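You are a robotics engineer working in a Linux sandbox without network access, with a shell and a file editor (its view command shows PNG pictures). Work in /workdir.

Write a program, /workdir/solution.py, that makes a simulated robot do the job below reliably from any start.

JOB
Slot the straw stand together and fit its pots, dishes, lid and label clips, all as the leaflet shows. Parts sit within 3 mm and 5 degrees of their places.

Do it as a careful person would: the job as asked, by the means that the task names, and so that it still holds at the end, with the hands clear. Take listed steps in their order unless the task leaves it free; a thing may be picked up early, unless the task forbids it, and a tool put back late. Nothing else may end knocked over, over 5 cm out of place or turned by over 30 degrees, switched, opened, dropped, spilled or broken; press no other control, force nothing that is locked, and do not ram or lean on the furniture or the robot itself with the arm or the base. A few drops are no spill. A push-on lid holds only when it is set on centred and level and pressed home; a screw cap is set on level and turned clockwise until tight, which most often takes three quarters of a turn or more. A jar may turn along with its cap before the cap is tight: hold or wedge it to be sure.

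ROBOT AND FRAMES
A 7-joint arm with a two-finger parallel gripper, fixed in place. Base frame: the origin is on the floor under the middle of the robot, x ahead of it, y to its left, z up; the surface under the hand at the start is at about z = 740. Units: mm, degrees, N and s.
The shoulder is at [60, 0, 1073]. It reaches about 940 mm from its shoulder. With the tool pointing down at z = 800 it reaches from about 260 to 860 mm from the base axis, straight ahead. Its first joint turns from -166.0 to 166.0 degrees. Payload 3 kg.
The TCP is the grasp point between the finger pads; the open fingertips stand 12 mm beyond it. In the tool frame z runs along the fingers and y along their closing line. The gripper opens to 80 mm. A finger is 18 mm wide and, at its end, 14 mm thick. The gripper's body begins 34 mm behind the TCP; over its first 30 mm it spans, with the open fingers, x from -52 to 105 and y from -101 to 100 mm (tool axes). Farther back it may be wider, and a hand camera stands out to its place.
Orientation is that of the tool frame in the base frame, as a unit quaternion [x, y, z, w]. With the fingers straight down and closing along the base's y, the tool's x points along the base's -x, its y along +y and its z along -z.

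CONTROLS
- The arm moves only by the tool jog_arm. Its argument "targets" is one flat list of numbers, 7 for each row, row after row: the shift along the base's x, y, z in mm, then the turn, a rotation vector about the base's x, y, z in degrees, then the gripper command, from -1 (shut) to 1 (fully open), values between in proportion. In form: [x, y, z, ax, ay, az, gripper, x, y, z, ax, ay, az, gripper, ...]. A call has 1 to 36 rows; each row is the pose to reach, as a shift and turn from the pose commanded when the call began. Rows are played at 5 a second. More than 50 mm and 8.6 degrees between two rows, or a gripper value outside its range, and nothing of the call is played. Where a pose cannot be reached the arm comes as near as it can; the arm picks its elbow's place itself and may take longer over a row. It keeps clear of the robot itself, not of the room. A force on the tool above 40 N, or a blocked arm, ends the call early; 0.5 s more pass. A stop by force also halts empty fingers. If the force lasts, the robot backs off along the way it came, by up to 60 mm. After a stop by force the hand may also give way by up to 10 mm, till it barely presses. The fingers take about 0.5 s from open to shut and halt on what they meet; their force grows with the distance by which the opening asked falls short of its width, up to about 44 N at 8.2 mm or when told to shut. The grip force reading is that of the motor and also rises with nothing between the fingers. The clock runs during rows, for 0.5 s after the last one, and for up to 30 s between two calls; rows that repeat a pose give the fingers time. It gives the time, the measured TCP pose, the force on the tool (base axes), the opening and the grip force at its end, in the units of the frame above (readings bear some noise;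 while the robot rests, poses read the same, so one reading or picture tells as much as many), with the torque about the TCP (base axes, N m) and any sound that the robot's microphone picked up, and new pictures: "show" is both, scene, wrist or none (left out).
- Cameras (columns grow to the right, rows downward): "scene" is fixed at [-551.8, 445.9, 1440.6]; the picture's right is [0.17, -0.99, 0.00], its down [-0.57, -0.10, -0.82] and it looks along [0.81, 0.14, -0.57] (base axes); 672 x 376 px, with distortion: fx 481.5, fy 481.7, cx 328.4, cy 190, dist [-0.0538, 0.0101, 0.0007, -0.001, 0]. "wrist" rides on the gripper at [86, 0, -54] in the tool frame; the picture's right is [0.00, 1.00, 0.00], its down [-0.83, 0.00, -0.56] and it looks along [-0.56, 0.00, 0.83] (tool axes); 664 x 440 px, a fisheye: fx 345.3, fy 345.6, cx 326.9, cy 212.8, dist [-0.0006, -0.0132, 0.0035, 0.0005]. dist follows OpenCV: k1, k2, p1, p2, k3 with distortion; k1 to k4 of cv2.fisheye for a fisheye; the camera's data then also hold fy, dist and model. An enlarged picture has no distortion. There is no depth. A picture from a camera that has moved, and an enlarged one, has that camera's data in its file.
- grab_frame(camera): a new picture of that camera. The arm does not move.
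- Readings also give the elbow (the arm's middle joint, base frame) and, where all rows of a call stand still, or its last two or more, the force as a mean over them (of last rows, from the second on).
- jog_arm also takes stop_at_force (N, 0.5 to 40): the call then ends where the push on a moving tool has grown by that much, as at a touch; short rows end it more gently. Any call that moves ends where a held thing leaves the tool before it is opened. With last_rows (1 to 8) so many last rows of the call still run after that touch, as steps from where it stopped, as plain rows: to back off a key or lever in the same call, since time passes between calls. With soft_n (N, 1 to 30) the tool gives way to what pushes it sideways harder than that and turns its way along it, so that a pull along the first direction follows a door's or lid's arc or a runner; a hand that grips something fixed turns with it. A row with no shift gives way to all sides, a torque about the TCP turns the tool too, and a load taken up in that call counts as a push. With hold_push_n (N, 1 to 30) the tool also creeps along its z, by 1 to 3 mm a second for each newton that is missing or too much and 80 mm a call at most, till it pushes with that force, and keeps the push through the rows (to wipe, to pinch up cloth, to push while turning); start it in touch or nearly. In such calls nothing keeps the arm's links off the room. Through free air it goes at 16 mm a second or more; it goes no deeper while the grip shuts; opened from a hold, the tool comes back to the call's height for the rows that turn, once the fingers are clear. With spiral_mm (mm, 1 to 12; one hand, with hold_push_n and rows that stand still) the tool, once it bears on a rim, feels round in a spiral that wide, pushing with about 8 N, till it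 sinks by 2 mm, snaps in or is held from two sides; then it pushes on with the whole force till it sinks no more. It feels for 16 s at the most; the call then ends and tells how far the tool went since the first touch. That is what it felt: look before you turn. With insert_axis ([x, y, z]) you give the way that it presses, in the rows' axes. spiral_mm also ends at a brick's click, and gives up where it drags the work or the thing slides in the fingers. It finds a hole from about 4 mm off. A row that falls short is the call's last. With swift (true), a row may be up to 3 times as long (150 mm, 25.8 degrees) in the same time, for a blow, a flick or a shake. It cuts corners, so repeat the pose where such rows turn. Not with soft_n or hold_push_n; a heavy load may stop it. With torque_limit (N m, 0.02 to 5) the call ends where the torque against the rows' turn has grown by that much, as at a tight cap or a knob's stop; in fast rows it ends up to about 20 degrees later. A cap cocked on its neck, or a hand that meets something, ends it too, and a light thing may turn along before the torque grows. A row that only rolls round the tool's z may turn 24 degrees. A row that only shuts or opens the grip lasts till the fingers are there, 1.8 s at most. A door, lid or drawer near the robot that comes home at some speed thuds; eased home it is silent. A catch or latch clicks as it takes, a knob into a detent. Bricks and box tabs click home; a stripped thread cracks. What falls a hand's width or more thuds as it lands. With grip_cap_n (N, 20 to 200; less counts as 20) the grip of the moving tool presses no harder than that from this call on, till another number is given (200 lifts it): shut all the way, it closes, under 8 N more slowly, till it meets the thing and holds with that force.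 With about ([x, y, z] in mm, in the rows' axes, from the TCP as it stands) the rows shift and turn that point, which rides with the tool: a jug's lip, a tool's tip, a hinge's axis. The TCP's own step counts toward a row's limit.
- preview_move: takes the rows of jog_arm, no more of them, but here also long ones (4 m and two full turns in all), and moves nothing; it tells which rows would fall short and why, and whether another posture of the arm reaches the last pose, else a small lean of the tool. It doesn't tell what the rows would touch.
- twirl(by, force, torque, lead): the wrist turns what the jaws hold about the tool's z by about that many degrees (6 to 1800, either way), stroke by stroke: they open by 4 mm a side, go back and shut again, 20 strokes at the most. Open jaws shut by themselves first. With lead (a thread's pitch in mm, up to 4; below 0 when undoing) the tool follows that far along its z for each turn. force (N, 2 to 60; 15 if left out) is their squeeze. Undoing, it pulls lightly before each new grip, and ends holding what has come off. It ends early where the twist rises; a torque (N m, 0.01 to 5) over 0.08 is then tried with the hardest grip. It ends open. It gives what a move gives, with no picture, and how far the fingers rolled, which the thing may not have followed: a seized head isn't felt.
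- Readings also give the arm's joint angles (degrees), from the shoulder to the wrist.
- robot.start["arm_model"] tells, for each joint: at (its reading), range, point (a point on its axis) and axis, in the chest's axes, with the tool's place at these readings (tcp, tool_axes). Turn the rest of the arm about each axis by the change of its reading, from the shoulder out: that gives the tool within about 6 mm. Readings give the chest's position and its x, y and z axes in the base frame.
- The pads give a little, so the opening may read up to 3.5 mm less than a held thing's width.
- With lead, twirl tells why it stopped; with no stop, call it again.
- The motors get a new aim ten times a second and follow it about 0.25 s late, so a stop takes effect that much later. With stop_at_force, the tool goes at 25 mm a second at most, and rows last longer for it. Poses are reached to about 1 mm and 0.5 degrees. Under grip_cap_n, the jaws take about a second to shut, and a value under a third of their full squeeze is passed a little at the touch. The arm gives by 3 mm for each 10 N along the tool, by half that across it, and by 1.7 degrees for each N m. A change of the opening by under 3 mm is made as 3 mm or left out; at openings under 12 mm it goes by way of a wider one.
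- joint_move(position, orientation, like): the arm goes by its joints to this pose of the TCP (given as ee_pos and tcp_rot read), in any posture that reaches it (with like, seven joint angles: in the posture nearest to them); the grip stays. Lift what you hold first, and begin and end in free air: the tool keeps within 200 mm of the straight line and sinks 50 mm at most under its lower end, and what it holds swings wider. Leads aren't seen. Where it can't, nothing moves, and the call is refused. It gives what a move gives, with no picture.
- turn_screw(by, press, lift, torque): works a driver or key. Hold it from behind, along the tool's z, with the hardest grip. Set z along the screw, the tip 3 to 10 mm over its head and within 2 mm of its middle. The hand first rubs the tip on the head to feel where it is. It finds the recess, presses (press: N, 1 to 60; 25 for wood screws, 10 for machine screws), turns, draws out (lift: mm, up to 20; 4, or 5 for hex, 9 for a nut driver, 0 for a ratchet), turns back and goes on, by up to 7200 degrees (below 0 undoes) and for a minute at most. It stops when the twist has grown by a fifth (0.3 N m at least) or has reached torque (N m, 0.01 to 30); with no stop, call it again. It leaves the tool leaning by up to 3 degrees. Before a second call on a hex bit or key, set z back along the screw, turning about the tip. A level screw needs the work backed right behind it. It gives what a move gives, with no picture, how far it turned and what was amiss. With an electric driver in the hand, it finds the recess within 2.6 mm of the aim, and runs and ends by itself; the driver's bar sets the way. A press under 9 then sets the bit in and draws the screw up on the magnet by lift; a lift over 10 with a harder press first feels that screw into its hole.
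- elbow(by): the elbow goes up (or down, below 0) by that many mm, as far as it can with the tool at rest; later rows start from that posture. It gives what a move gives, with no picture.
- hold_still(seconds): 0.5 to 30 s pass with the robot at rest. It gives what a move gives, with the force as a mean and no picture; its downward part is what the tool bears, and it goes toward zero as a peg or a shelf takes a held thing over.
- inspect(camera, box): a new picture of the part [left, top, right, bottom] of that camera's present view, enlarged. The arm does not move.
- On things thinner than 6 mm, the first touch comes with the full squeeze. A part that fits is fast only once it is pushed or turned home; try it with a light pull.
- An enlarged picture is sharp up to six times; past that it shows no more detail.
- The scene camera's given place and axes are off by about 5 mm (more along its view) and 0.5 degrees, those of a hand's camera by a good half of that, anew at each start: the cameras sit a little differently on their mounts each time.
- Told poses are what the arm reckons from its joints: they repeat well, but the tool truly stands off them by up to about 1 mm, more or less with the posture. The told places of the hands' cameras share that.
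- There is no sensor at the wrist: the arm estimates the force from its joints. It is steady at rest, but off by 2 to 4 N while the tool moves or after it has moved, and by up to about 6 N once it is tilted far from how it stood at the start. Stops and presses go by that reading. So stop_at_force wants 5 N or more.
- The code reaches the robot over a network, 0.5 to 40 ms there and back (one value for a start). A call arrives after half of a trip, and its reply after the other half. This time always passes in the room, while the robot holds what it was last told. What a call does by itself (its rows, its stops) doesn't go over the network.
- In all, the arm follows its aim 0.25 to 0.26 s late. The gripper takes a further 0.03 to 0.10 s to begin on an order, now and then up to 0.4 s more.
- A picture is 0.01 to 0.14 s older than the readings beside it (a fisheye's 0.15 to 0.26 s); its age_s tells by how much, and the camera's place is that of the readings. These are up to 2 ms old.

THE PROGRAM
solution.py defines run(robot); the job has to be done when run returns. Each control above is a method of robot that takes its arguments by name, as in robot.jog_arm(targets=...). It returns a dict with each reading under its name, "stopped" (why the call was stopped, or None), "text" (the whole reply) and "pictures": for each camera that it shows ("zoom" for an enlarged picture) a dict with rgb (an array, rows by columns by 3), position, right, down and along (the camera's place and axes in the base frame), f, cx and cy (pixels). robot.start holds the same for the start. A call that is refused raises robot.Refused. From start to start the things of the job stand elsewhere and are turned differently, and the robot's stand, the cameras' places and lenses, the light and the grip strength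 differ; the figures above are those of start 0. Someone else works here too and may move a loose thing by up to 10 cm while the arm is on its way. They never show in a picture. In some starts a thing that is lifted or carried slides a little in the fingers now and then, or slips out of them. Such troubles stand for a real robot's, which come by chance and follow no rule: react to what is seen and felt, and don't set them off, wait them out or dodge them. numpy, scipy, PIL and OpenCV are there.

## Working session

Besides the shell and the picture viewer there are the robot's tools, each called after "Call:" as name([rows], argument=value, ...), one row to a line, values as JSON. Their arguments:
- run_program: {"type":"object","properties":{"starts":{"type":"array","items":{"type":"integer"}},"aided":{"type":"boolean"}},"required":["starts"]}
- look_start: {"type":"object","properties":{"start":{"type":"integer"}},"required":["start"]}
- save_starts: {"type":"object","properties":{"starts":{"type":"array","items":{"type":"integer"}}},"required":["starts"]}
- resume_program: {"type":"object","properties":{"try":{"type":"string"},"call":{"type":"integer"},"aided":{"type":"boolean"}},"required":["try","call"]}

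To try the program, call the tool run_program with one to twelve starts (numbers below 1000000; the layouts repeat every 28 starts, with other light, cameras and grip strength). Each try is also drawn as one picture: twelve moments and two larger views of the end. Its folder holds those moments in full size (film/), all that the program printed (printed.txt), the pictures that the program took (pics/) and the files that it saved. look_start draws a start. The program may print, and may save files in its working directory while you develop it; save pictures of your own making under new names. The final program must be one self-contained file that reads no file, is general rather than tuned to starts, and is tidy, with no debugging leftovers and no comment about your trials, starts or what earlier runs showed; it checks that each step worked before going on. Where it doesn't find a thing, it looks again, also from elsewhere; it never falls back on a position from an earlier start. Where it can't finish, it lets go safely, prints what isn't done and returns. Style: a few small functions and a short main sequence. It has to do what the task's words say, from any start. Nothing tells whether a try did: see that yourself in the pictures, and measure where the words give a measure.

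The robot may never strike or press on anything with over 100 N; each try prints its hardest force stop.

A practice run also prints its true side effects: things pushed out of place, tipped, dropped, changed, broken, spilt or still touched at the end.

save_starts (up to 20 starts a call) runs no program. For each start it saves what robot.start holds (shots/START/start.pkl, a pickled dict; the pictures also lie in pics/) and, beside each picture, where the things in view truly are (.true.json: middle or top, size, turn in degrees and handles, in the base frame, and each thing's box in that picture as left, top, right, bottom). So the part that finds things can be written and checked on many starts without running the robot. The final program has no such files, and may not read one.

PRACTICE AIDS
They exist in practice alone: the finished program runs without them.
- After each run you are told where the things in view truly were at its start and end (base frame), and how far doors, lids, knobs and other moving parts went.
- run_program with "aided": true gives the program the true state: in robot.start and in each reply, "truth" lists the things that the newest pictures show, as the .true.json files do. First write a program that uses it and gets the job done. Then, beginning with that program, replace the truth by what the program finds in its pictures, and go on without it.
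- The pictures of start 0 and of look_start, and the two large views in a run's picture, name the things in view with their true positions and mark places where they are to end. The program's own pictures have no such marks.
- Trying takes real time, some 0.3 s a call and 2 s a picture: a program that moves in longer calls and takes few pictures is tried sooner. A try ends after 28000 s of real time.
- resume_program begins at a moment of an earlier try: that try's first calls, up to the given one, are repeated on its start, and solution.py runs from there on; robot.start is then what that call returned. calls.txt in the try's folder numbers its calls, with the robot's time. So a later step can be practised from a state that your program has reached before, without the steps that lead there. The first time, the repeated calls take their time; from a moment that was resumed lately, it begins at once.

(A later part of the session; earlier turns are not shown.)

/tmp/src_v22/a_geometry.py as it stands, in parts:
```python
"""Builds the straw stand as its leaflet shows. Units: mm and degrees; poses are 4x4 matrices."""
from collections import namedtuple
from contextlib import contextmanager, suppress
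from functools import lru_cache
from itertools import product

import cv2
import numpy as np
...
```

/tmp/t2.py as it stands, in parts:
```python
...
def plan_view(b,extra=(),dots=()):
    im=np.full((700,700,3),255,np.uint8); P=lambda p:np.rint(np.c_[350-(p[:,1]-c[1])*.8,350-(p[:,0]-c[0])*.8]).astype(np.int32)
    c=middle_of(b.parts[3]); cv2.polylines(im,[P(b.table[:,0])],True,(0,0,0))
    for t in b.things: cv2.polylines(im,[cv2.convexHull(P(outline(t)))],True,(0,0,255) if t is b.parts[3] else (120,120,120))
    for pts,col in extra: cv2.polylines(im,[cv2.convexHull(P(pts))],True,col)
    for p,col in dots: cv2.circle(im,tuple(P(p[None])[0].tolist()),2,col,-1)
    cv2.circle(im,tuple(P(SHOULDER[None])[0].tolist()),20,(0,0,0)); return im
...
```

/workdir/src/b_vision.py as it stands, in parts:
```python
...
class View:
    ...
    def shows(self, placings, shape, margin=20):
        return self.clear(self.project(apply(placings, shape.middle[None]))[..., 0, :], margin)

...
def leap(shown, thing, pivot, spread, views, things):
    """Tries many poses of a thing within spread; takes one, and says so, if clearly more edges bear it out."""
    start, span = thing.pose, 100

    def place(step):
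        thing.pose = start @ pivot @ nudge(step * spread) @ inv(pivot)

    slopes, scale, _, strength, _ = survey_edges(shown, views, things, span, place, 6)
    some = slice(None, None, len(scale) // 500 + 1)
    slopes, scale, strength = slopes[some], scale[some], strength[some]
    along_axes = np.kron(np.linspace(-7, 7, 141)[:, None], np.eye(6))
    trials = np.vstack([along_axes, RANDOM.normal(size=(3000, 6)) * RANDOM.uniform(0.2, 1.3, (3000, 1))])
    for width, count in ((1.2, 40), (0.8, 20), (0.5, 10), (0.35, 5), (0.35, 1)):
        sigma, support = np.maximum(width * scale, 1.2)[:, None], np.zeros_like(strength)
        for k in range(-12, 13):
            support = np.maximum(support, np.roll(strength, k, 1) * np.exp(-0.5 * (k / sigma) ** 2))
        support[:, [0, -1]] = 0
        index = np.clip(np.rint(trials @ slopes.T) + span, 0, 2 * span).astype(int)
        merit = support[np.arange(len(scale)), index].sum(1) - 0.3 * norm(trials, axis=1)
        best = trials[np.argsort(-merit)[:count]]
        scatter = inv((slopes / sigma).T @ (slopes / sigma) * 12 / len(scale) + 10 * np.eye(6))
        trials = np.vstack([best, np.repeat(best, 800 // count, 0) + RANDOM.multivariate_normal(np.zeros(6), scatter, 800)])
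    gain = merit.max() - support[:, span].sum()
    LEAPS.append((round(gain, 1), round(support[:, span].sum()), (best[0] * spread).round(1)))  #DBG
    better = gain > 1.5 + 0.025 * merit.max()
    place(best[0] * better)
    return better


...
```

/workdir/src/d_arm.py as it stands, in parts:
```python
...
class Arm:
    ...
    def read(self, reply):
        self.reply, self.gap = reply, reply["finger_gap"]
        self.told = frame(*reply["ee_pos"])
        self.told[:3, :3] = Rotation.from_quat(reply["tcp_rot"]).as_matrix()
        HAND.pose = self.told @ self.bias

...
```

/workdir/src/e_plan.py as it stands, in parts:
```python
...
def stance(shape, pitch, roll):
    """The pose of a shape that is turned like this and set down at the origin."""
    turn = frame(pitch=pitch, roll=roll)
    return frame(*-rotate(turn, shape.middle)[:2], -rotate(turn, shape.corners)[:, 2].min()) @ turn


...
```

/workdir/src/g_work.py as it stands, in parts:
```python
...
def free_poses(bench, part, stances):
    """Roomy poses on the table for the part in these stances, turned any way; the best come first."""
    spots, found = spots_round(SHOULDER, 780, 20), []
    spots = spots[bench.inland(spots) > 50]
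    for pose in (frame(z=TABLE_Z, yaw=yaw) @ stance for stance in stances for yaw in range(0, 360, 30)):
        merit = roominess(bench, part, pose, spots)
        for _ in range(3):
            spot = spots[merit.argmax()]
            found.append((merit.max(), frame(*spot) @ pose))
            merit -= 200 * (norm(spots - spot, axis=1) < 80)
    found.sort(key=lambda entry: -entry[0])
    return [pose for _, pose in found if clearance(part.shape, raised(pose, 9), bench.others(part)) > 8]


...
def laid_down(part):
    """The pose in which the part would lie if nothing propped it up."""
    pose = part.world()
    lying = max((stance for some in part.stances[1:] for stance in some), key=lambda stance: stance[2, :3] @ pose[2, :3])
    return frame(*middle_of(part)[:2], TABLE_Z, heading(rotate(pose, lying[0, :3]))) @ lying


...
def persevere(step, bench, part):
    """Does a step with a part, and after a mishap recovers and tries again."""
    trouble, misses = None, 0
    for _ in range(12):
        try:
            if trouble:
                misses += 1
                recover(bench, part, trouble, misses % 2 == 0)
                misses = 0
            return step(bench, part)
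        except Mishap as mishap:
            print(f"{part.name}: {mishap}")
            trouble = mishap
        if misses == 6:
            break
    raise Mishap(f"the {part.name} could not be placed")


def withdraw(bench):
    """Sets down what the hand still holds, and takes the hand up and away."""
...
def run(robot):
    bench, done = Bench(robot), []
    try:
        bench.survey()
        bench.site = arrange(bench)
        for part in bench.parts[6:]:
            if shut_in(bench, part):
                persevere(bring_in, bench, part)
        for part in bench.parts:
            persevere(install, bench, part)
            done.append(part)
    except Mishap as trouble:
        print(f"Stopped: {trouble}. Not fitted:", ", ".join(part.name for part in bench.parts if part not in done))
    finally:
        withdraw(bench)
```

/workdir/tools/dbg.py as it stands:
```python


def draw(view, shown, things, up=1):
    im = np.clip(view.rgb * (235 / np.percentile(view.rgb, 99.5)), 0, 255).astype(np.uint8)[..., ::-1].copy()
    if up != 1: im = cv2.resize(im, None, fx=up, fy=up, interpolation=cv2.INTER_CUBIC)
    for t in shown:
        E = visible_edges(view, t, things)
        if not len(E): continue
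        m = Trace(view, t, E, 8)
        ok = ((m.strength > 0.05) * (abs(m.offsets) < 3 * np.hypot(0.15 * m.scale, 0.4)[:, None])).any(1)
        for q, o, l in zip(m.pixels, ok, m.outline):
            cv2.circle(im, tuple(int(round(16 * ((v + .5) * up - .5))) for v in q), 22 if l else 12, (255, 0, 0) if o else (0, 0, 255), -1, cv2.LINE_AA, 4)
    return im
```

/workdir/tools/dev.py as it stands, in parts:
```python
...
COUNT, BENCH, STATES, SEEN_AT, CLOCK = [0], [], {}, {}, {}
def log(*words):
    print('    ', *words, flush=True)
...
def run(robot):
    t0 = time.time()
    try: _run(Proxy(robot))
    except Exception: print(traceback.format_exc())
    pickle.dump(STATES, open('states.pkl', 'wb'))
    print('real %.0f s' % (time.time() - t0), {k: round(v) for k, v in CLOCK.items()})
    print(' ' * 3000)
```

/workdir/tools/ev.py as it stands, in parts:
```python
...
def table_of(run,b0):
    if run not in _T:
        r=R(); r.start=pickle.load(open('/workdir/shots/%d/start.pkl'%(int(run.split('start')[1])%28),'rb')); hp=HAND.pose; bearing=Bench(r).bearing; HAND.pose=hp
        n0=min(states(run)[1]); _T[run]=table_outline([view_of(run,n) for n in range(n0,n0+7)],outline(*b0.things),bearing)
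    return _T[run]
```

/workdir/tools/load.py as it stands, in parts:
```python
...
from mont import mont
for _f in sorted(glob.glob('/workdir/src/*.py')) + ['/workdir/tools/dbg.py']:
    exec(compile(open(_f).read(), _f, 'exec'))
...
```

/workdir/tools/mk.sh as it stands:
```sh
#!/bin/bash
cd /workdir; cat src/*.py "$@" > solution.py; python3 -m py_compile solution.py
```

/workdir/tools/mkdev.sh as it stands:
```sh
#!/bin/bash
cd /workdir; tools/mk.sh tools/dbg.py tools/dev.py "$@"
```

View /workdir/runs/002_start0/pics/001_zoom.png

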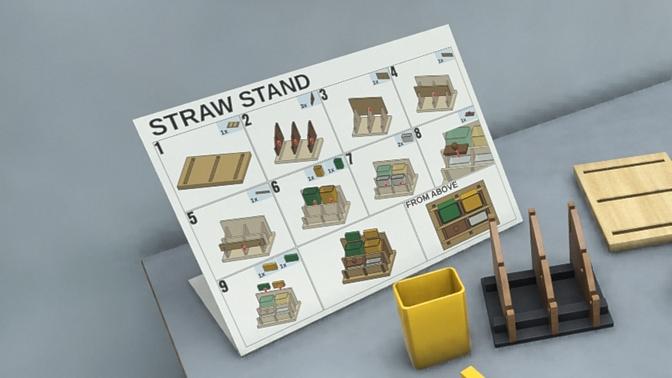

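View /workdir/pics/m3.png

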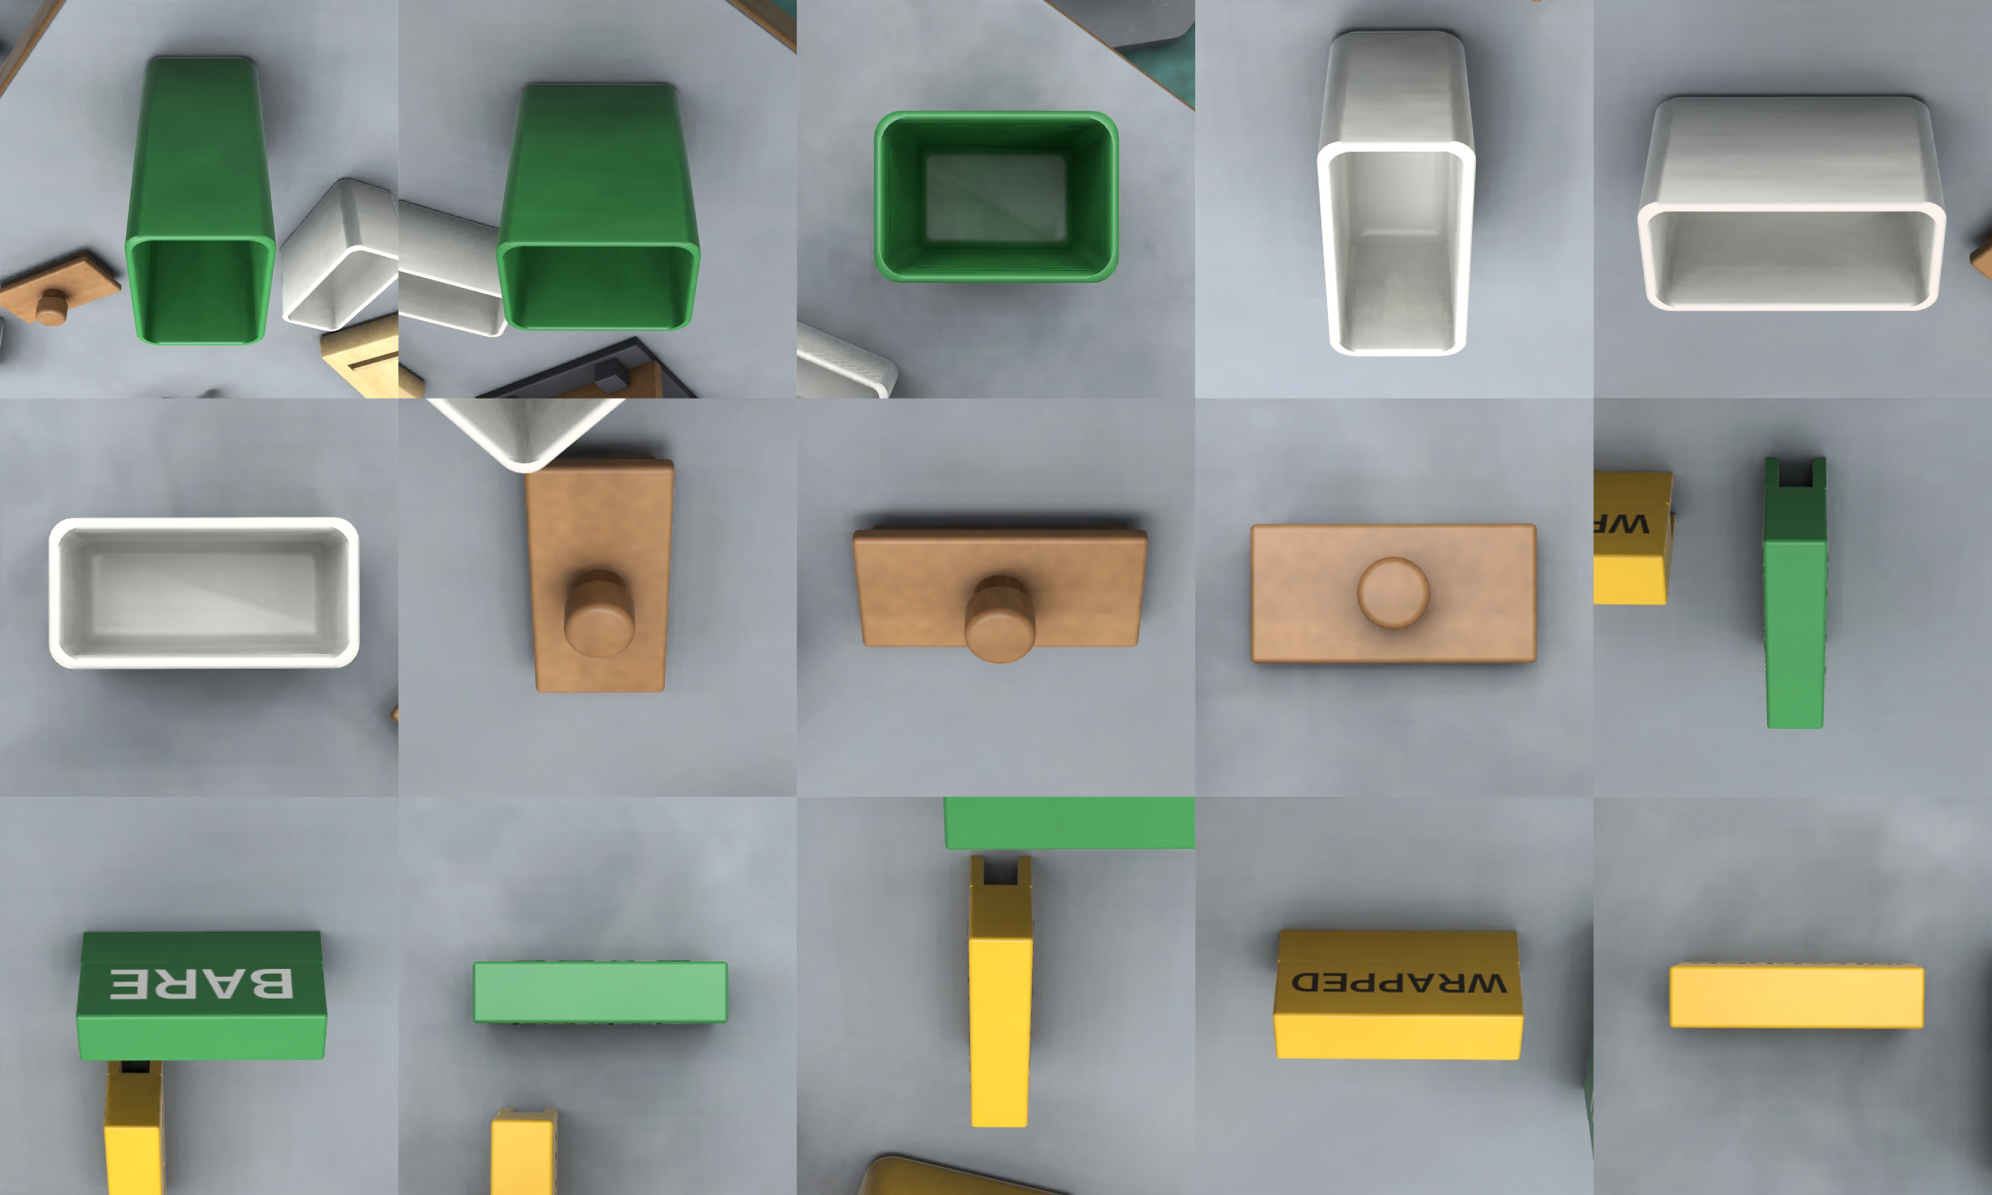

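```bash
cd /workdir; cp -r src /tmp/src_v24; cat > tools/mkfinal.sh <<'E'
#!/bin/bash
cd /workdir; cat src/*.py | grep -v '#DBG$' | python3 -c "import sys; sys.stdout.write(sys.stdin.read().rstrip() + '\n')" > ${1:-solution.py}; python3 -m py_compile ${1:-solution.py}
E
chmod +x tools/mkfinal.sh; python3 - <<'E'
import re
def sub(p,a,b,n=1):
    p='/workdir/src/'+p; s=open(p).read(); assert a in s,(p,a); open(p,'w').write(s.replace(a,b))
sub('a_geometry.py','"""Builds the straw stand as its leaflet shows. Units: mm and degrees; poses are 4x4 matrices."""',
'''"""Builds the straw stand as its leaflet shows.

The wrist camera finds each thing by fitting a model of its edges. A planner picks a grip that
has room both where the part stands and at its seat. The part is measured in the hand, lowered
in by feel and checked; one that has slipped or been moved is looked for and taken up again.

Units are mm and degrees; poses are 4x4 matrices."""''')
sub('b_vision.py','''        sigma, support = np.maximum(width * scale, 1.2)[:, None], np.zeros_like(strength)
        for k in range(-12, 13):
            support = np.maximum(support, np.roll(strength, k, 1) * np.exp(-0.5 * (k / sigma) ** 2))
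        support[:, [0, -1]] = 0''','''        sigma, widened = np.maximum(width * scale, 1.2)[:, None], np.zeros_like(strength)
        for k in range(-12, 13):
            widened = np.maximum(widened, np.roll(strength, k, 1) * np.exp(-0.5 * (k / sigma) ** 2))
        widened[:, [0, -1]] = 0''')
sub('b_vision.py','merit = support[np.arange','merit = widened[np.arange')
sub('b_vision.py','support[:, span].sum()','widened[:, span].sum()')
sub('g_work.py','''@ stance for stance in stances for yaw''','''@ standing for standing in stances for yaw''')
sub('g_work.py','''max((stance for some in part.stances[1:] for stance in some), key=lambda stance: stance[2, :3] @ pose[2, :3])''','''max(sum(part.stances[1:], []), key=lambda other: other[2, :3] @ pose[2, :3])''')
sub('g_work.py','''        except Mishap as mishap:
            print(f"{part.name}: {mishap}")''','''        except (Mishap, bench.arm.robot.Refused) as mishap:
            print(f"{part.name}: {mishap}")''')
sub('g_work.py','''    except Mishap as trouble:
        print(f"Stopped: {trouble}. Not fitted:", ", ".join(part.name for part in bench.parts if part not in done))
    finally:
        withdraw(bench)
''','''        print("The stand is built.")
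    except Exception as trouble:
        log(traceback.format_exc())  #DBG
        print(f"Stopped: {trouble}. Not fitted:", ", ".join(part.name for part in bench.parts if part not in done))
    withdraw(bench)
''')
# the outline of things is a function of its own; the traces' flag gets another name
s=open('/workdir/src/f_bench.py').read()+open('/workdir/src/g_work.py').read()
for p in ('f_bench.py','g_work.py'):
    t=open('/workdir/src/'+p).read(); t=re.sub(r'(?<![\w.])outline\(','corners_of(',t); open('/workdir/src/'+p,'w').write(t)
E
sed -i 's/table_outline(\[view_of(run,n) for n in range(n0,n0+7)\],outline(/table_outline([view_of(run,n) for n in range(n0,n0+7)],corners_of(/' tools/ev.py; sed -i 's/P(outline(t))/P(corners_of(t))/' /tmp/t2.py
tools/mkfinal.sh /tmp/final.py; wc /tmp/final.py; python3 -m pyflakes /tmp/final.py 2>&1 | head; awk 'length>120{print NR": "length}' /tmp/final.py | tr '\n' ' '; python3 - <<'E'
import ast,re
s=open('/tmp/final.py').read(); t=ast.parse(s)
names=[n.name for n in ast.walk(t) if isinstance(n,(ast.FunctionDef,ast.ClassDef))]+[x.id for n in t.body if isinstance(n,ast.Assign) for tg in n.targets for x in ast.walk(tg) if isinstance(x,ast.Name)]+[a.asname or a.name for n in t.body if isinstance(n,(ast.Import,ast.ImportFrom)) for a in n.names]
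print([n for n in names if len(re.findall(r'\b'+n+r'\b',s))<2])
print(sorted(((n.end_lineno-n.lineno+1,n.name) for n in ast.walk(t) if isinstance(n,ast.FunctionDef)),reverse=True)[:10], len([n for n in ast.walk(t) if isinstance(n,ast.FunctionDef)]))
E
```

```text
 1580 10030 78847 /tmp/final.py
python3.13: No module named pyflakes
381: 125 426: 124 493: 121 510: 127 525: 121 613: 123 683: 125 756: 122 787: 123 843: 127 850: 130 855: 131 895: 133 1036: 121 1094: 123 1120: 126 1138: 121 1305: 123 1347: 122 1426: 122 1445: 122 1471: 133 ['run']
[(27, 'insert'), (26, 'leap'), (23, 'fit'), (19, '__init__'), (18, 'scores'), (16, 'persevere'), (16, 'make_parts'), (15, 'run'), (15, 'pick'), (15, 'install')] 164
```

```bash
cd /workdir; cat > tools/judge.py <<'E'


def judge(things):
    """things: (name, centre, yaw, tilt). Offsets of each part from its place, in the frame of the true base."""
    places = {'cross panel': [(x, 0, 798) for x in (0, -84, 84)], 'tall slotted board': [(0, 54, 818)], 'medium slotted board': [(0, -8, 791)],
              'low slotted board': [(0, -54, 776)], 'green straw pot': [(-42, 23, 808)], 'yellow straw pot': [(42, 23, 808)],
              'sugar dish': [(-42, -31, 781), (42, -31, 781)], 'dish lid': [(-42, -31, 810.5)], 'green label clip': [(-42, 54, 883)], 'yellow label clip': [(42, 54, 883)]}
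    base = [t for t in things if t[0] == 'stand base']
    if not base: return 'NO BASE'
    best = None
    for flip in (0, 180):
        a = np.radians(base[0][2] + flip); R = np.array([[np.cos(a), np.sin(a), 0], [-np.sin(a), np.cos(a), 0], [0, 0, 1]]); rows = []
        for name, centre, yaw, tilt in things:
            if name in places:
                local = R @ (np.array(centre) - [*base[0][1][:2], 0]); off = min((local - p for p in places[name]), key=np.linalg.norm)
                rows.append((round(float(np.linalg.norm(off)), 1), name, off.round(1).tolist(), abs((yaw - base[0][2] + 90) % 180 - 90), tilt))
        if best is None or sum(r[0] for r in rows) < sum(r[0] for r in best): best = rows
    worst = max(best)
    return 'listed %d/13 worst %.1f mm (%s %s) turn %.0f tilt %.0f' % (len(best), worst[0], worst[1], worst[2], max(r[3] for r in best), max(r[4] for r in best))
E
python3 - <<'E'
p='/workdir/tools/dev.py'; s=open(p).read()
s=s.replace("    pickle.dump(STATES","""    seen = {(t['name'], tuple(t['centre']), t['yaw'], t['tilt']) for camera in ('scene', 'wrist') for t in robot.grab_frame(camera=camera).get('truth', [])}
    print('VERDICT', judge(list(seen)))
    pickle.dump(STATES""")
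open(p,'w').write(s)
E
sed -i 's#tools/dbg.py tools/dev.py#tools/dbg.py tools/judge.py tools/dev.py#' tools/mkdev.sh; tools/mkdev.sh
```

```text
(no output)
```

Call:
run_program(starts=[84,85,86,87,88,89,90,91,92,94], aided=true)

```text
start 84: the program ran to its end; ended at 684 s after 352 calls; force stops 0; side effects: none; picture: runs/025_start84/film.png
truly, at the start (base frame, mm): stand base middle [457.0, 560.0, 749.0], turned -155.0 degrees; cross panel middle [189.0, 699.0, 798.0], turned -66.0 degrees; low slotted board middle [532.0, 290.0, 766.0], turned -46.0 degrees; cross panel middle [211.0, 651.0, 798.0], turned -66.0 degrees; medium slotted board middle [570.0, 326.0, 781.0], turned -46.0 degrees; cross panel middle [232.0, 604.0, 798.0], turned -66.0 degrees; tall slotted board middle [607.0, 362.0, 808.0], turned -46.0 degrees; green straw pot middle [180.0, 395.0, 790.0], turned -9.0 degrees; sugar dish middle [361.0, 211.0, 763.0], turned 155.0 degrees; green label clip middle [-18.0, 641.0, 757.0], turned 144.0 degrees; yellow straw pot middle [108.0, 760.0, 790.0], turned 125.0 degrees; sugar dish middle [270.0, 455.0, 763.0], turned -32.0 degrees; yellow label clip middle [34.0, 680.0, 757.0], turned -126.0 degrees; dish lid middle [299.0, 288.0, 754.0], turned -68.0 degrees; panel rest middle [211.0, 651.0, 751.0], turned 24.0 degrees; board rest middle [570.0, 326.0, 751.0], turned -46.0 degrees
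truly, at the end (base frame, mm): stand base middle [460.0, 554.0, 749.0], turned -156.0 degrees; cross panel middle [460.0, 554.0, 798.0], turned -156.0 degrees; low slotted board middle [438.0, 603.0, 776.0], turned -156.0 degrees; cross panel middle [537.0, 589.0, 798.0], turned -156.0 degrees; medium slotted board middle [457.0, 561.0, 791.0], turned -156.0 degrees; cross panel middle [384.0, 519.0, 798.0], turned -156.0 degrees; tall slotted board middle [483.0, 505.0, 818.0], turned -156.0 degrees; green straw pot middle [508.0, 550.0, 808.0], turned 24.0 degrees; sugar dish middle [410.0, 566.0, 781.0], turned -156.0 degrees; green label clip middle [521.0, 522.0, 883.0], turned -156.0 degrees; yellow straw pot middle [432.0, 515.0, 808.0], turned 24.0 degrees; sugar dish middle [487.0, 601.0, 781.0], turned 24.0 degrees; yellow label clip middle [445.0, 488.0, 883.0], turned 24.0 degrees; dish lid middle [487.0, 602.0, 811.0], turned -156.0 degrees; board rest middle [570.0, 326.0, 751.0], turned -46.0 degrees; panel rest middle [211.0, 651.0, 751.0], turned 24.0 degrees

start 85: the program ran to its end; ended at 740 s after 398 calls; force stops 0; side effects: none; picture: runs/025_start85/film.png
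truly, at the start (base frame, mm): stand base middle [548.0, 436.0, 749.0], turned -43.0 degrees; cross panel middle [365.0, 700.0, 798.0], turned -23.0 degrees; low slotted board middle [677.0, 196.0, 766.0], turned -35.0 degrees; cross panel middle [413.0, 679.0, 798.0], turned -23.0 degrees; medium slotted board middle [707.0, 239.0, 781.0], turned -35.0 degrees; cross panel middle [461.0, 658.0, 798.0], turned -23.0 degrees; tall slotted board middle [737.0, 281.0, 808.0], turned -35.0 degrees; green straw pot middle [295.0, 519.0, 790.0], turned -55.0 degrees; sugar dish middle [722.0, 474.0, 763.0], turned -95.0 degrees; green label clip middle [239.0, 606.0, 757.0], turned -154.0 degrees; yellow straw pot middle [301.0, 824.0, 790.0], turned -102.0 degrees; sugar dish middle [364.0, 384.0, 763.0], turned 173.0 degrees; yellow label clip middle [209.0, 685.0, 757.0], turned 62.0 degrees; dish lid middle [436.0, 330.0, 754.0], turned 65.0 degrees; board rest middle [707.0, 239.0, 751.0], turned -35.0 degrees
truly, at the end (base frame, mm): stand base middle [545.0, 434.0, 749.0], turned -43.0 degrees; cross panel middle [546.0, 434.0, 798.0], turned -43.0 degrees; low slotted board middle [509.0, 395.0, 776.0], turned -43.0 degrees; cross panel middle [484.0, 492.0, 798.0], turned -43.0 degrees; medium slotted board middle [540.0, 428.0, 791.0], turned -43.0 degrees; cross panel middle [607.0, 377.0, 798.0], turned -43.0 degrees; tall slotted board middle [582.0, 473.0, 818.0], turned -43.0 degrees; green straw pot middle [531.0, 480.0, 808.0], turned 137.0 degrees; sugar dish middle [495.0, 441.0, 781.0], turned -43.0 degrees; green label clip middle [552.0, 502.0, 883.0], turned 137.0 degrees; yellow straw pot middle [592.0, 422.0, 808.0], turned 137.0 degrees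; sugar dish middle [555.0, 383.0, 781.0], turned 136.0 degrees; yellow label clip middle [613.0, 444.0, 883.0], turned -43.0 degrees; dish lid middle [495.0, 441.0, 811.0], turned 137.0 degrees; board rest middle [708.0, 239.0, 751.0], turned -35.0 degrees; panel rest middle [413.0, 679.0, 751.0], turned 66.0 degrees

start 86: the program ran to its end; ended at 1306 s after 685 calls; force stops 0; side effects: none; picture: runs/025_start86/film.png
truly, at the start (base frame, mm): stand base middle [435.0, 364.0, 749.0], turned -49.0 degrees; cross panel middle [311.0, 667.0, 798.0], turned -40.0 degrees; low slotted board middle [649.0, 154.0, 766.0], turned -47.0 degrees; cross panel middle [351.0, 634.0, 798.0], turned -40.0 degrees; medium slotted board middle [687.0, 190.0, 781.0], turned -47.0 degrees; cross panel middle [391.0, 600.0, 798.0], turned -40.0 degrees; tall slotted board middle [725.0, 225.0, 808.0], turned -47.0 degrees; green straw pot middle [306.0, 298.0, 790.0], turned 153.0 degrees; sugar dish middle [682.0, 471.0, 763.0], turned -63.0 degrees; green label clip middle [507.0, 533.0, 757.0], turned -7.0 degrees; yellow straw pot middle [242.0, 505.0, 790.0], turned 179.0 degrees; sugar dish middle [637.0, 45.0, 763.0], turned 66.0 degrees; yellow label clip middle [169.0, 782.0, 757.0], turned 68.0 degrees; dish lid middle [565.0, 139.0, 754.0], turned 151.0 degrees
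truly, at the end (base frame, mm): stand base middle [430.0, 360.0, 749.0], turned -49.0 degrees; cross panel middle [430.0, 361.0, 798.0], turned 131.0 degrees; low slotted board middle [471.0, 396.0, 776.0], turned -49.0 degrees; cross panel middle [485.0, 297.0, 798.0], turned 131.0 degrees; medium slotted board middle [436.0, 366.0, 791.0], turned -49.0 degrees; cross panel middle [376.0, 424.0, 798.0], turned 131.0 degrees; tall slotted board middle [389.0, 325.0, 818.0], turned 131.0 degrees; green straw pot middle [442.0, 314.0, 808.0], turned -49.0 degrees; sugar dish middle [427.0, 414.0, 781.0], turned 131.0 degrees; green label clip middle [416.0, 294.0, 883.0], turned 131.0 degrees; yellow straw pot middle [385.0, 378.0, 808.0], turned 131.0 degrees; yellow label clip middle [161.0, 820.0, 747.0], turned 80.0 degrees; dish lid middle [480.0, 350.0, 811.0], turned -49.0 degrees; leaflet middle [454.0, 821.0, 873.0], turned -41.0 degrees; panel rest middle [350.0, 634.0, 751.0], turned 50.0 degrees

start 87: the program ran to its end; ended at 612 s after 337 calls; force stops 0; side effects: none; picture: runs/025_start87/film.png
truly, at the start (base frame, mm): stand base middle [577.0, 435.0, 749.0], turned 52.0 degrees; cross panel middle [305.0, 586.0, 798.0], turned -38.0 degrees; low slotted board middle [750.0, 162.0, 766.0], turned -33.0 degrees; cross panel middle [346.0, 554.0, 798.0], turned -38.0 degrees; medium slotted board middle [778.0, 205.0, 781.0], turned -33.0 degrees; cross panel middle [388.0, 522.0, 798.0], turned -38.0 degrees; tall slotted board middle [806.0, 249.0, 808.0], turned -33.0 degrees; green straw pot middle [140.0, 639.0, 790.0], turned -29.0 degrees; sugar dish middle [674.0, 38.0, 763.0], turned -103.0 degrees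; green label clip middle [196.0, 571.0, 757.0], turned 48.0 degrees; yellow straw pot middle [414.0, 327.0, 790.0], turned 59.0 degrees; sugar dish middle [601.0, 177.0, 763.0], turned -176.0 degrees; yellow label clip middle [506.0, 586.0, 757.0], turned -80.0 degrees; dish lid middle [495.0, 245.0, 754.0], turned 6.0 degrees
truly, at the end (base frame, mm): stand base middle [572.0, 439.0, 749.0], turned 52.0 degrees; cross panel middle [572.0, 439.0, 798.0], turned 52.0 degrees; low slotted board middle [615.0, 405.0, 776.0], turned -128.0 degrees; cross panel middle [520.0, 373.0, 798.0], turned 52.0 degrees; medium slotted board middle [579.0, 434.0, 791.0], turned -128.0 degrees; cross panel middle [625.0, 505.0, 798.0], turned 52.0 degrees; tall slotted board middle [530.0, 472.0, 818.0], turned 52.0 degrees; green straw pot middle [528.0, 421.0, 808.0], turned 51.0 degrees; sugar dish middle [623.0, 453.0, 781.0], turned 52.0 degrees; green label clip middle [505.0, 441.0, 883.0], turned 51.0 degrees; yellow straw pot middle [581.0, 487.0, 808.0], turned 51.0 degrees; sugar dish middle [571.0, 387.0, 781.0], turned -128.0 degrees; yellow label clip middle [557.0, 506.0, 883.0], turned -128.0 degrees; dish lid middle [571.0, 387.0, 811.0], turned 52.0 degrees; panel rest middle [346.0, 554.0, 751.0], turned 52.0 degrees; leaflet middle [511.0, 899.0, 873.0], turned -37.0 degrees

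start 88: the program ran to its end; ended at 623 s after 335 calls; force stops 0; side effects: none; picture: runs/025_start88/film.png
truly, at the start (base frame, mm): stand base middle [534.0, 453.0, 749.0], turned -92.0 degrees; cross panel middle [291.0, 646.0, 798.0], turned -43.0 degrees; low slotted board middle [719.0, 241.0, 766.0], turned -61.0 degrees; cross panel middle [329.0, 610.0, 798.0], turned -43.0 degrees; medium slotted board middle [765.0, 266.0, 781.0], turned -61.0 degrees; cross panel middle [367.0, 575.0, 798.0], turned -43.0 degrees; tall slotted board middle [810.0, 291.0, 808.0], turned -61.0 degrees; green straw pot middle [187.0, 666.0, 790.0], turned -28.0 degrees; sugar dish middle [477.0, 241.0, 763.0], turned -174.0 degrees; green label clip middle [282.0, 497.0, 757.0], turned -63.0 degrees; yellow straw pot middle [380.0, 342.0, 790.0], turned -142.0 degrees; sugar dish middle [674.0, 80.0, 763.0], turned 37.0 degrees; yellow label clip middle [290.0, 384.0, 757.0], turned -72.0 degrees; dish lid middle [616.0, 177.0, 754.0], turned -9.0 degrees; panel rest middle [329.0, 610.0, 751.0], turned 47.0 degrees
truly, at the end (base frame, mm): stand base middle [531.0, 454.0, 749.0], turned -92.0 degrees; cross panel middle [531.0, 454.0, 798.0], turned -92.0 degrees; low slotted board middle [477.0, 456.0, 776.0], turned -92.0 degrees; cross panel middle [534.0, 538.0, 798.0], turned -92.0 degrees; medium slotted board middle [523.0, 454.0, 791.0], turned -92.0 degrees; cross panel middle [528.0, 370.0, 798.0], turned -92.0 degrees; tall slotted board middle [585.0, 452.0, 818.0], turned 88.0 degrees; green straw pot middle [556.0, 495.0, 808.0], turned 88.0 degrees; sugar dish middle [499.0, 414.0, 781.0], turned -92.0 degrees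; green label clip middle [587.0, 495.0, 883.0], turned -92.0 degrees; yellow straw pot middle [553.0, 412.0, 808.0], turned -92.0 degrees; sugar dish middle [502.0, 496.0, 781.0], turned -92.0 degrees; yellow label clip middle [584.0, 411.0, 883.0], turned -92.0 degrees; dish lid middle [502.0, 496.0, 811.0], turned -92.0 degrees; board rest middle [765.0, 266.0, 751.0], turned -61.0 degrees; panel rest middle [330.0, 610.0, 751.0], turned 47.0 degrees

start 89: the program ran to its end; ended at 751 s after 412 calls; force stops 0; side effects: none; picture: runs/025_start89/film.png
truly, at the start (base frame, mm): stand base middle [411.0, 448.0, 749.0], turned -47.0 degrees; cross panel middle [190.0, 624.0, 798.0], turned -43.0 degrees; low slotted board middle [585.0, 194.0, 766.0], turned -20.0 degrees; cross panel middle [228.0, 589.0, 798.0], turned -43.0 degrees; medium slotted board middle [603.0, 243.0, 781.0], turned -20.0 degrees; cross panel middle [266.0, 553.0, 798.0], turned -43.0 degrees; tall slotted board middle [621.0, 292.0, 808.0], turned -20.0 degrees; green straw pot middle [-23.0, 576.0, 790.0], turned 111.0 degrees; sugar dish middle [417.0, 125.0, 763.0], turned 101.0 degrees; green label clip middle [196.0, 448.0, 757.0], turned 175.0 degrees; yellow straw pot middle [131.0, 508.0, 790.0], turned 108.0 degrees; sugar dish middle [498.0, 54.0, 763.0], turned 61.0 degrees; yellow label clip middle [13.0, 665.0, 757.0], turned -87.0 degrees; dish lid middle [255.0, 386.0, 754.0], turned 91.0 degrees; panel rest middle [228.0, 589.0, 751.0], turned 47.0 degrees
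truly, at the end (base frame, mm): stand base middle [408.0, 445.0, 749.0], turned -46.0 degrees; cross panel middle [409.0, 445.0, 798.0], turned 134.0 degrees; low slotted board middle [448.0, 482.0, 776.0], turned -46.0 degrees; cross panel middle [466.0, 384.0, 798.0], turned 134.0 degrees; medium slotted board middle [414.0, 451.0, 791.0], turned -46.0 degrees; cross panel middle [351.0, 506.0, 798.0], turned 134.0 degrees; tall slotted board middle [369.0, 408.0, 818.0], turned -46.0 degrees; green straw pot middle [421.0, 400.0, 808.0], turned -46.0 degrees; green label clip middle [399.0, 378.0, 883.0], turned 134.0 degrees; yellow straw pot middle [363.0, 461.0, 808.0], turned -47.0 degrees; sugar dish middle [403.0, 498.0, 781.0], turned 134.0 degrees; yellow label clip middle [340.0, 440.0, 883.0], turned -46.0 degrees; dish lid middle [459.0, 436.0, 811.0], turned -46.0 degrees; panel rest middle [228.0, 589.0, 751.0], turned 47.0 degrees; leaflet middle [430.0, 815.0, 873.0], turned -26.0 degrees

start 90: the program ran to its end; ended at 604 s after 330 calls; force stops 0; side effects: none; picture: runs/025_start90/film.png
truly, at the start (base frame, mm): stand base middle [552.0, 358.0, 749.0], turned 140.0 degrees; cross panel middle [416.0, 633.0, 798.0], turned -58.0 degrees; low slotted board middle [757.0, 211.0, 766.0], turned -29.0 degrees; cross panel middle [444.0, 589.0, 798.0], turned -58.0 degrees; medium slotted board middle [783.0, 256.0, 781.0], turned -29.0 degrees; cross panel middle [471.0, 545.0, 798.0], turned -58.0 degrees; tall slotted board middle [809.0, 301.0, 808.0], turned -29.0 degrees; green straw pot middle [178.0, 623.0, 790.0], turned -160.0 degrees; sugar dish middle [431.0, 267.0, 763.0], turned 54.0 degrees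; green label clip middle [250.0, 724.0, 757.0], turned -146.0 degrees; yellow straw pot middle [305.0, 466.0, 790.0], turned -101.0 degrees; sugar dish middle [697.0, 114.0, 763.0], turned -149.0 degrees; yellow label clip middle [321.0, 763.0, 757.0], turned -91.0 degrees; dish lid middle [362.0, 340.0, 754.0], turned -131.0 degrees; board rest middle [783.0, 256.0, 751.0], turned -29.0 degrees
truly, at the end (base frame, mm): stand base middle [549.0, 356.0, 749.0], turned 140.0 degrees; cross panel middle [549.0, 356.0, 798.0], turned -40.0 degrees; low slotted board middle [514.0, 315.0, 776.0], turned -40.0 degrees; cross panel middle [485.0, 410.0, 798.0], turned -40.0 degrees; medium slotted board middle [544.0, 350.0, 791.0], turned 140.0 degrees; cross panel middle [613.0, 302.0, 798.0], turned -40.0 degrees; tall slotted board middle [584.0, 397.0, 818.0], turned -40.0 degrees; green straw pot middle [533.0, 401.0, 808.0], turned -41.0 degrees; sugar dish middle [562.0, 305.0, 781.0], turned 140.0 degrees; green label clip middle [553.0, 424.0, 883.0], turned 140.0 degrees; yellow straw pot middle [597.0, 346.0, 808.0], turned 140.0 degrees; sugar dish middle [498.0, 360.0, 781.0], turned -40.0 degrees; yellow label clip middle [617.0, 369.0, 883.0], turned 140.0 degrees; dish lid middle [497.0, 361.0, 811.0], turned -40.0 degrees; board rest middle [783.0, 256.0, 751.0], turned -29.0 degrees; panel rest middle [444.0, 589.0, 751.0], turned 32.0 degrees

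start 91: the program ran to its end; ended at 800 s after 436 calls; force stops 0; side effects: none; picture: runs/025_start91/film.png
truly, at the start (base frame, mm): stand base middle [598.0, 344.0, 749.0], turned 139.0 degrees; cross panel middle [389.0, 537.0, 798.0], turned -42.0 degrees; low slotted board middle [744.0, 96.0, 766.0], turned -52.0 degrees; cross panel middle [427.0, 502.0, 798.0], turned -42.0 degrees; medium slotted board middle [785.0, 129.0, 781.0], turned -52.0 degrees; cross panel middle [466.0, 467.0, 798.0], turned -42.0 degrees; tall slotted board middle [825.0, 161.0, 808.0], turned -52.0 degrees; green straw pot middle [266.0, 471.0, 790.0], turned -87.0 degrees; sugar dish middle [451.0, 252.0, 763.0], turned -137.0 degrees; green label clip middle [574.0, 568.0, 757.0], turned -29.0 degrees; yellow straw pot middle [453.0, 653.0, 790.0], turned -139.0 degrees; sugar dish middle [845.0, 428.0, 763.0], turned -34.0 degrees; yellow label clip middle [387.0, 352.0, 757.0], turned -11.0 degrees; dish lid middle [568.0, 186.0, 754.0], turned 144.0 degrees; panel rest middle [427.0, 502.0, 751.0], turned 48.0 degrees
truly, at the end (base frame, mm): stand base middle [594.0, 341.0, 749.0], turned 139.0 degrees; cross panel middle [594.0, 341.0, 798.0], turned -41.0 degrees; low slotted board middle [559.0, 300.0, 776.0], turned 139.0 degrees; cross panel middle [531.0, 396.0, 798.0], turned -41.0 degrees; medium slotted board middle [589.0, 335.0, 791.0], turned 139.0 degrees; cross panel middle [658.0, 285.0, 798.0], turned -41.0 degrees; tall slotted board middle [630.0, 381.0, 818.0], turned -41.0 degrees; green straw pot middle [578.0, 386.0, 808.0], turned 139.0 degrees; sugar dish middle [543.0, 346.0, 781.0], turned 139.0 degrees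; green label clip middle [598.0, 408.0, 883.0], turned 139.0 degrees; yellow straw pot middle [642.0, 331.0, 808.0], turned 139.0 degrees; sugar dish middle [606.0, 290.0, 781.0], turned -41.0 degrees; yellow label clip middle [662.0, 353.0, 883.0], turned 139.0 degrees; dish lid middle [543.0, 345.0, 811.0], turned 139.0 degrees; panel rest middle [427.0, 503.0, 751.0], turned 48.0 degrees; board rest middle [784.0, 129.0, 751.0], turned -51.0 degrees

start 92: the program ran to its end; ended at 948 s after 510 calls; force stops 0; side effects: none; picture: runs/025_start92/film.png
truly, at the start (base frame, mm): stand base middle [577.0, 420.0, 749.0], turned 64.0 degrees; cross panel middle [363.0, 695.0, 798.0], turned -45.0 degrees; low slotted board middle [718.0, 182.0, 766.0], turned -22.0 degrees; cross panel middle [400.0, 658.0, 798.0], turned -45.0 degrees; medium slotted board middle [737.0, 230.0, 781.0], turned -22.0 degrees; cross panel middle [437.0, 621.0, 798.0], turned -45.0 degrees; tall slotted board middle [757.0, 278.0, 808.0], turned -22.0 degrees; green straw pot middle [290.0, 445.0, 790.0], turned 157.0 degrees; sugar dish middle [414.0, 307.0, 763.0], turned 139.0 degrees; green label clip middle [329.0, 566.0, 757.0], turned -149.0 degrees; yellow straw pot middle [162.0, 585.0, 790.0], turned -65.0 degrees; sugar dish middle [534.0, 196.0, 763.0], turned 53.0 degrees; yellow label clip middle [230.0, 697.0, 757.0], turned 80.0 degrees; dish lid middle [365.0, 368.0, 754.0], turned -130.0 degrees; panel rest middle [400.0, 658.0, 751.0], turned 45.0 degrees
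truly, at the end (base frame, mm): stand base middle [576.0, 420.0, 749.0], turned 65.0 degrees; cross panel middle [577.0, 420.0, 798.0], turned -115.0 degrees; low slotted board middle [527.0, 442.0, 776.0], turned -115.0 degrees; cross panel middle [612.0, 496.0, 798.0], turned -115.0 degrees; medium slotted board middle [569.0, 423.0, 791.0], turned -114.0 degrees; cross panel middle [542.0, 343.0, 798.0], turned -115.0 degrees; tall slotted board middle [626.0, 397.0, 818.0], turned -115.0 degrees; green straw pot middle [615.0, 448.0, 808.0], turned -115.0 degrees; sugar dish middle [566.0, 472.0, 781.0], turned -115.0 degrees; green label clip middle [644.0, 437.0, 883.0], turned -115.0 degrees; yellow straw pot middle [580.0, 372.0, 808.0], turned 65.0 degrees; sugar dish middle [531.0, 395.0, 781.0], turned 65.0 degrees; yellow label clip middle [609.0, 361.0, 883.0], turned 65.0 degrees; dish lid middle [567.0, 471.0, 811.0], turned -115.0 degrees; board rest middle [737.0, 229.0, 751.0], turned -22.0 degrees

start 94: the program ran to its end; ended at 862 s after 454 calls; force stops 0; side effects: none; picture: runs/025_start94/film.png
truly, at the start (base frame, mm): stand base middle [631.0, 355.0, 749.0], turned -46.0 degrees; cross panel middle [449.0, 565.0, 798.0], turned -50.0 degrees; low slotted board middle [749.0, 48.0, 766.0], turned -39.0 degrees; cross panel middle [483.0, 525.0, 798.0], turned -50.0 degrees; medium slotted board middle [782.0, 88.0, 781.0], turned -39.0 degrees; cross panel middle [516.0, 486.0, 798.0], turned -50.0 degrees; tall slotted board middle [815.0, 129.0, 808.0], turned -39.0 degrees; green straw pot middle [369.0, 389.0, 790.0], turned 153.0 degrees; sugar dish middle [607.0, 176.0, 763.0], turned 93.0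 degrees; green label clip middle [492.0, 313.0, 757.0], turned -172.0 degrees; yellow straw pot middle [357.0, 605.0, 790.0], turned 81.0 degrees; sugar dish middle [732.0, 467.0, 763.0], turned -68.0 degrees; yellow label clip middle [331.0, 698.0, 757.0], turned -116.0 degrees; dish lid middle [652.0, 529.0, 754.0], turned -24.0 degrees; panel rest middle [483.0, 525.0, 751.0], turned 40.0 degrees
truly, at the end (base frame, mm): stand base middle [623.0, 354.0, 749.0], turned -45.0 degrees; cross panel middle [623.0, 354.0, 798.0], turned 135.0 degrees; low slotted board middle [661.0, 392.0, 776.0], turned -45.0 degrees; cross panel middle [682.0, 294.0, 798.0], turned 135.0 degrees; medium slotted board middle [628.0, 360.0, 791.0], turned 135.0 degrees; cross panel middle [564.0, 414.0, 798.0], turned 135.0 degrees; tall slotted board middle [584.0, 316.0, 818.0], turned 135.0 degrees; green straw pot middle [637.0, 308.0, 808.0], turned 135.0 degrees; sugar dish middle [675.0, 348.0, 781.0], turned -45.0 degrees; green label clip middle [615.0, 286.0, 883.0], turned 135.0 degrees; yellow straw pot middle [578.0, 369.0, 808.0], turned -45.0 degrees; sugar dish middle [615.0, 405.0, 781.0], turned -46.0 degrees; yellow label clip middle [556.0, 347.0, 883.0], turned -45.0 degrees; dish lid middle [675.0, 348.0, 811.0], turned 135.0 degrees; panel rest middle [483.0, 525.0, 751.0], turned 40.0 degrees
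```

```bash
cd /workdir; grep -H "VERDICT\|Stopped\|^real" runs/025_*/printed.txt | grep -v real | sed 's/runs.025_//; s/.printed.txt//' | cut -c1-140; tools/lg.sh '025_start86' | grep -v "^ refresh" | cut -c1-140 | tail -60
```

```text
start84:VERDICT listed 13/13 worst 2.9 mm (dish lid [-2.2, -1.9, 0.5]) turn 0 tilt 0
start85:VERDICT listed 13/13 worst 2.2 mm (dish lid [0.7, 2.0, 0.5]) turn 1 tilt 0
start86:Stopped: the yellow clip could not be placed. Not fitted: yellow clip
start86:VERDICT listed 13/13 worst 523.3 mm (yellow label clip [481.6, -152.8, -136.0]) turn 51 tilt 90
start87:VERDICT listed 13/13 worst 2.3 mm (green label clip [2.3, 0.0, 0.0]) turn 1 tilt 0
start88:VERDICT listed 13/13 worst 1.3 mm (dish lid [1.0, 0.6, 0.5]) turn 0 tilt 0
start89:VERDICT listed 12/13 worst 2.3 mm (yellow label clip [1.6, -1.6, 0.0]) turn 1 tilt 1
start90:VERDICT listed 13/13 worst 1.8 mm (yellow label clip [1.7, -0.3, 0.0]) turn 1 tilt 0
start91:VERDICT listed 13/13 worst 1.5 mm (yellow label clip [1.4, -0.3, 0.0]) turn 0 tilt 0
start92:VERDICT listed 13/13 worst 2.6 mm (yellow label clip [-2.5, 0.8, 0.0]) turn 1 tilt 0
start94:VERDICT listed 13/13 worst 1.9 mm (dish lid [1.0, -1.5, 0.5]) turn 1 tilt 1
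----- 025_start86
 == panel fit 0.3 8 [18. 0. 66.] 0 [731. 69. 814. 161. 0. 5.] [505. 44. 814. -3. 0. 5.]
 15 in hand panel 0.97 [-1.65 0.1 -0.52 -0.05 -0.27 0.09] t=134
 == panel fit 0.3 8 [18. 0. 66.] 0 [704. 61. 814. 169. -0. 5.] [512. 54. 814. -13. -0. 5.]
 TRUTH panel held off [ 7. -0. -23.] at [373.0, 423.0, 803.0] yaw 130.0 tilt 5 believed 5 pic 28
 28 in hand panel 0.87 [ 4.01 -1.3 13.66 0.72 6.02 0.21] t=218
 TRUTH panel held off [ 7. -1. -10.] at [372.0, 421.0, 806.0] yaw 130.0 tilt 2 believed 4 pic 29
 29 in hand panel 0.99 [10.86 0.96 10.98 -0.28 6.28 -0.4 ] t=221
 == tall board fit 0.0 8 [40. 0. 94.] 0 [720. 16. 842. 118. -0. 0.] [468. 49. 852. -98. 0. -0.]
 lowered [ 0.3 -0.02 41.9 -0.05 0.16 -0.07] F [-1.5, -1.2, -0.2] gap 8.0 18:
 == low board fit 5.8 8 [40. 0. 36.] 0 [631. 12. 784. 122. -0. 0.] [574. 48. 794. -97. 0. -0.]
 EVENT call 175 t=333 4: the held thing left the tool [] [676.5, 126.9, 917.0] gap 0.0
low board: 4: the held thing left the tool
 TRUTH low board off [ 2. -0. -133.] at [651.0, 154.0, 766.0] yaw -47.0 tilt 0 believed 0 pic 44
 51 located low board 0.98 [651.1 154.5 766.6 0.09] t=377
 == low board fit 5.8 8 [40. 0. 36.] 0 [592. 18. 785. -65. 0. 0.] [574. 48. 794. -97. 0. -0.]
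 lowered [-0.5 1.23 10. 0.19 -0.09 -0.15] F [-1.1, -2.2, 2.0] gap 7.5 13:
 pressed [-0.6 1.43 8.5 0.04 -0.14 0. ] F [-1.5, -1.9, 0.2] gap 7.5 16:
 TRUTH low board held off [-0. -0. 3.] at [472.0, 396.0, 821.0] yaw -49.0 tilt 3 believed 0 pic 56
 == dish fit 4.7 40 [ 0. 0. 48.] 0 [781. 37. 788. -10. 0. -20.] [552. 48. 806. 173. -0. -20.]
 74 measured dish 0.99 [ 1.6 0.86 -0.07 -0. 0. -0.1 ] t=575
 search board rest [0.6] [655. 17. 740.] 78
 == lid fit 1.5 17 [ 0. 0. 28.] 0 [524. 15. 768. 46. -0. -0.] [548. 40. 824. 181. 0. -0.]
 82 checked lid 0.93 [ 1.87 1.12 -1.04 -1.2 -0.68 -0.13] t=648
 == green clip fit 0.0 15 [ 0. 0. 28.] 0 [695. 50. 768. -57. -0. 0.] [463. 40. 894. 92. -0. 0.]
 85 in hand green clip 1.00 [ 0.89 -1.18 -0.75 -0.12 1.97 -0.1 ] t=674
 == yellow clip fit 0.3 15 [ 0. 0. 28.] 0 [790. 82. 768. -14. 0. -5.] [468. 50. 894. 81. 0. -5.]
 EVENT call 381 t=706 4: the held thing left the tool [] [169.2, 783.8, 901.5] gap 1.8
yellow clip: 4: the held thing left the tool
 TRUTH yellow clip off [ 31. 22. -143.] at [161.0, 820.0, 747.0] yaw 80.0 tilt 90 believed 0 pic 90
 97 located yellow clip 0.99 [160.05 820.53 748.81 91.1 ] t=772
yellow clip: the hand can't get at it
yellow clip: it can't be slid free
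 112 located yellow clip 1.00 [160.06 820.59 748.73 91.89] t=878
yellow clip: the hand can't get at it
yellow clip: it can't be slid free
 127 located yellow clip 0.99 [159.94 820.56 748.73 90.5 ] t=984
yellow clip: the hand can't get at it
yellow clip: it can't be slid free
 142 located yellow clip 0.97 [159.96 820.56 748.58 90.27] t=1090
yellow clip: the hand can't get at it
yellow clip: it can't be slid free
 157 located yellow clip 0.99 [160.05 820.35 748.7 92.09] t=1195
yellow clip: the hand can't get at it
yellow clip: it can't be slid free
 172 located yellow clip 0.99 [160.13 820.57 748.73 90.81] t=1301
yellow clip: the hand can't get at it
 Traceback (most recent call last):
 File "solution.py", line 1600, in run
 persevere(install, bench, part)
 ~~~~~~~~~^^^^^^^^^^^^^^^^^^^^^^
 File "solution.py", line 1577, in persevere
 raise Mishap(f"the {part.name} could not be placed")
<run_path>.Mishap: the yellow clip could not be placed
Stopped: the yellow clip could not be placed. Not fitted: yellow clip
VERDICT listed 13/13 worst 523.3 mm (yellow label clip [481.6, -152.8, -136.0]) turn 51 tilt 90
```

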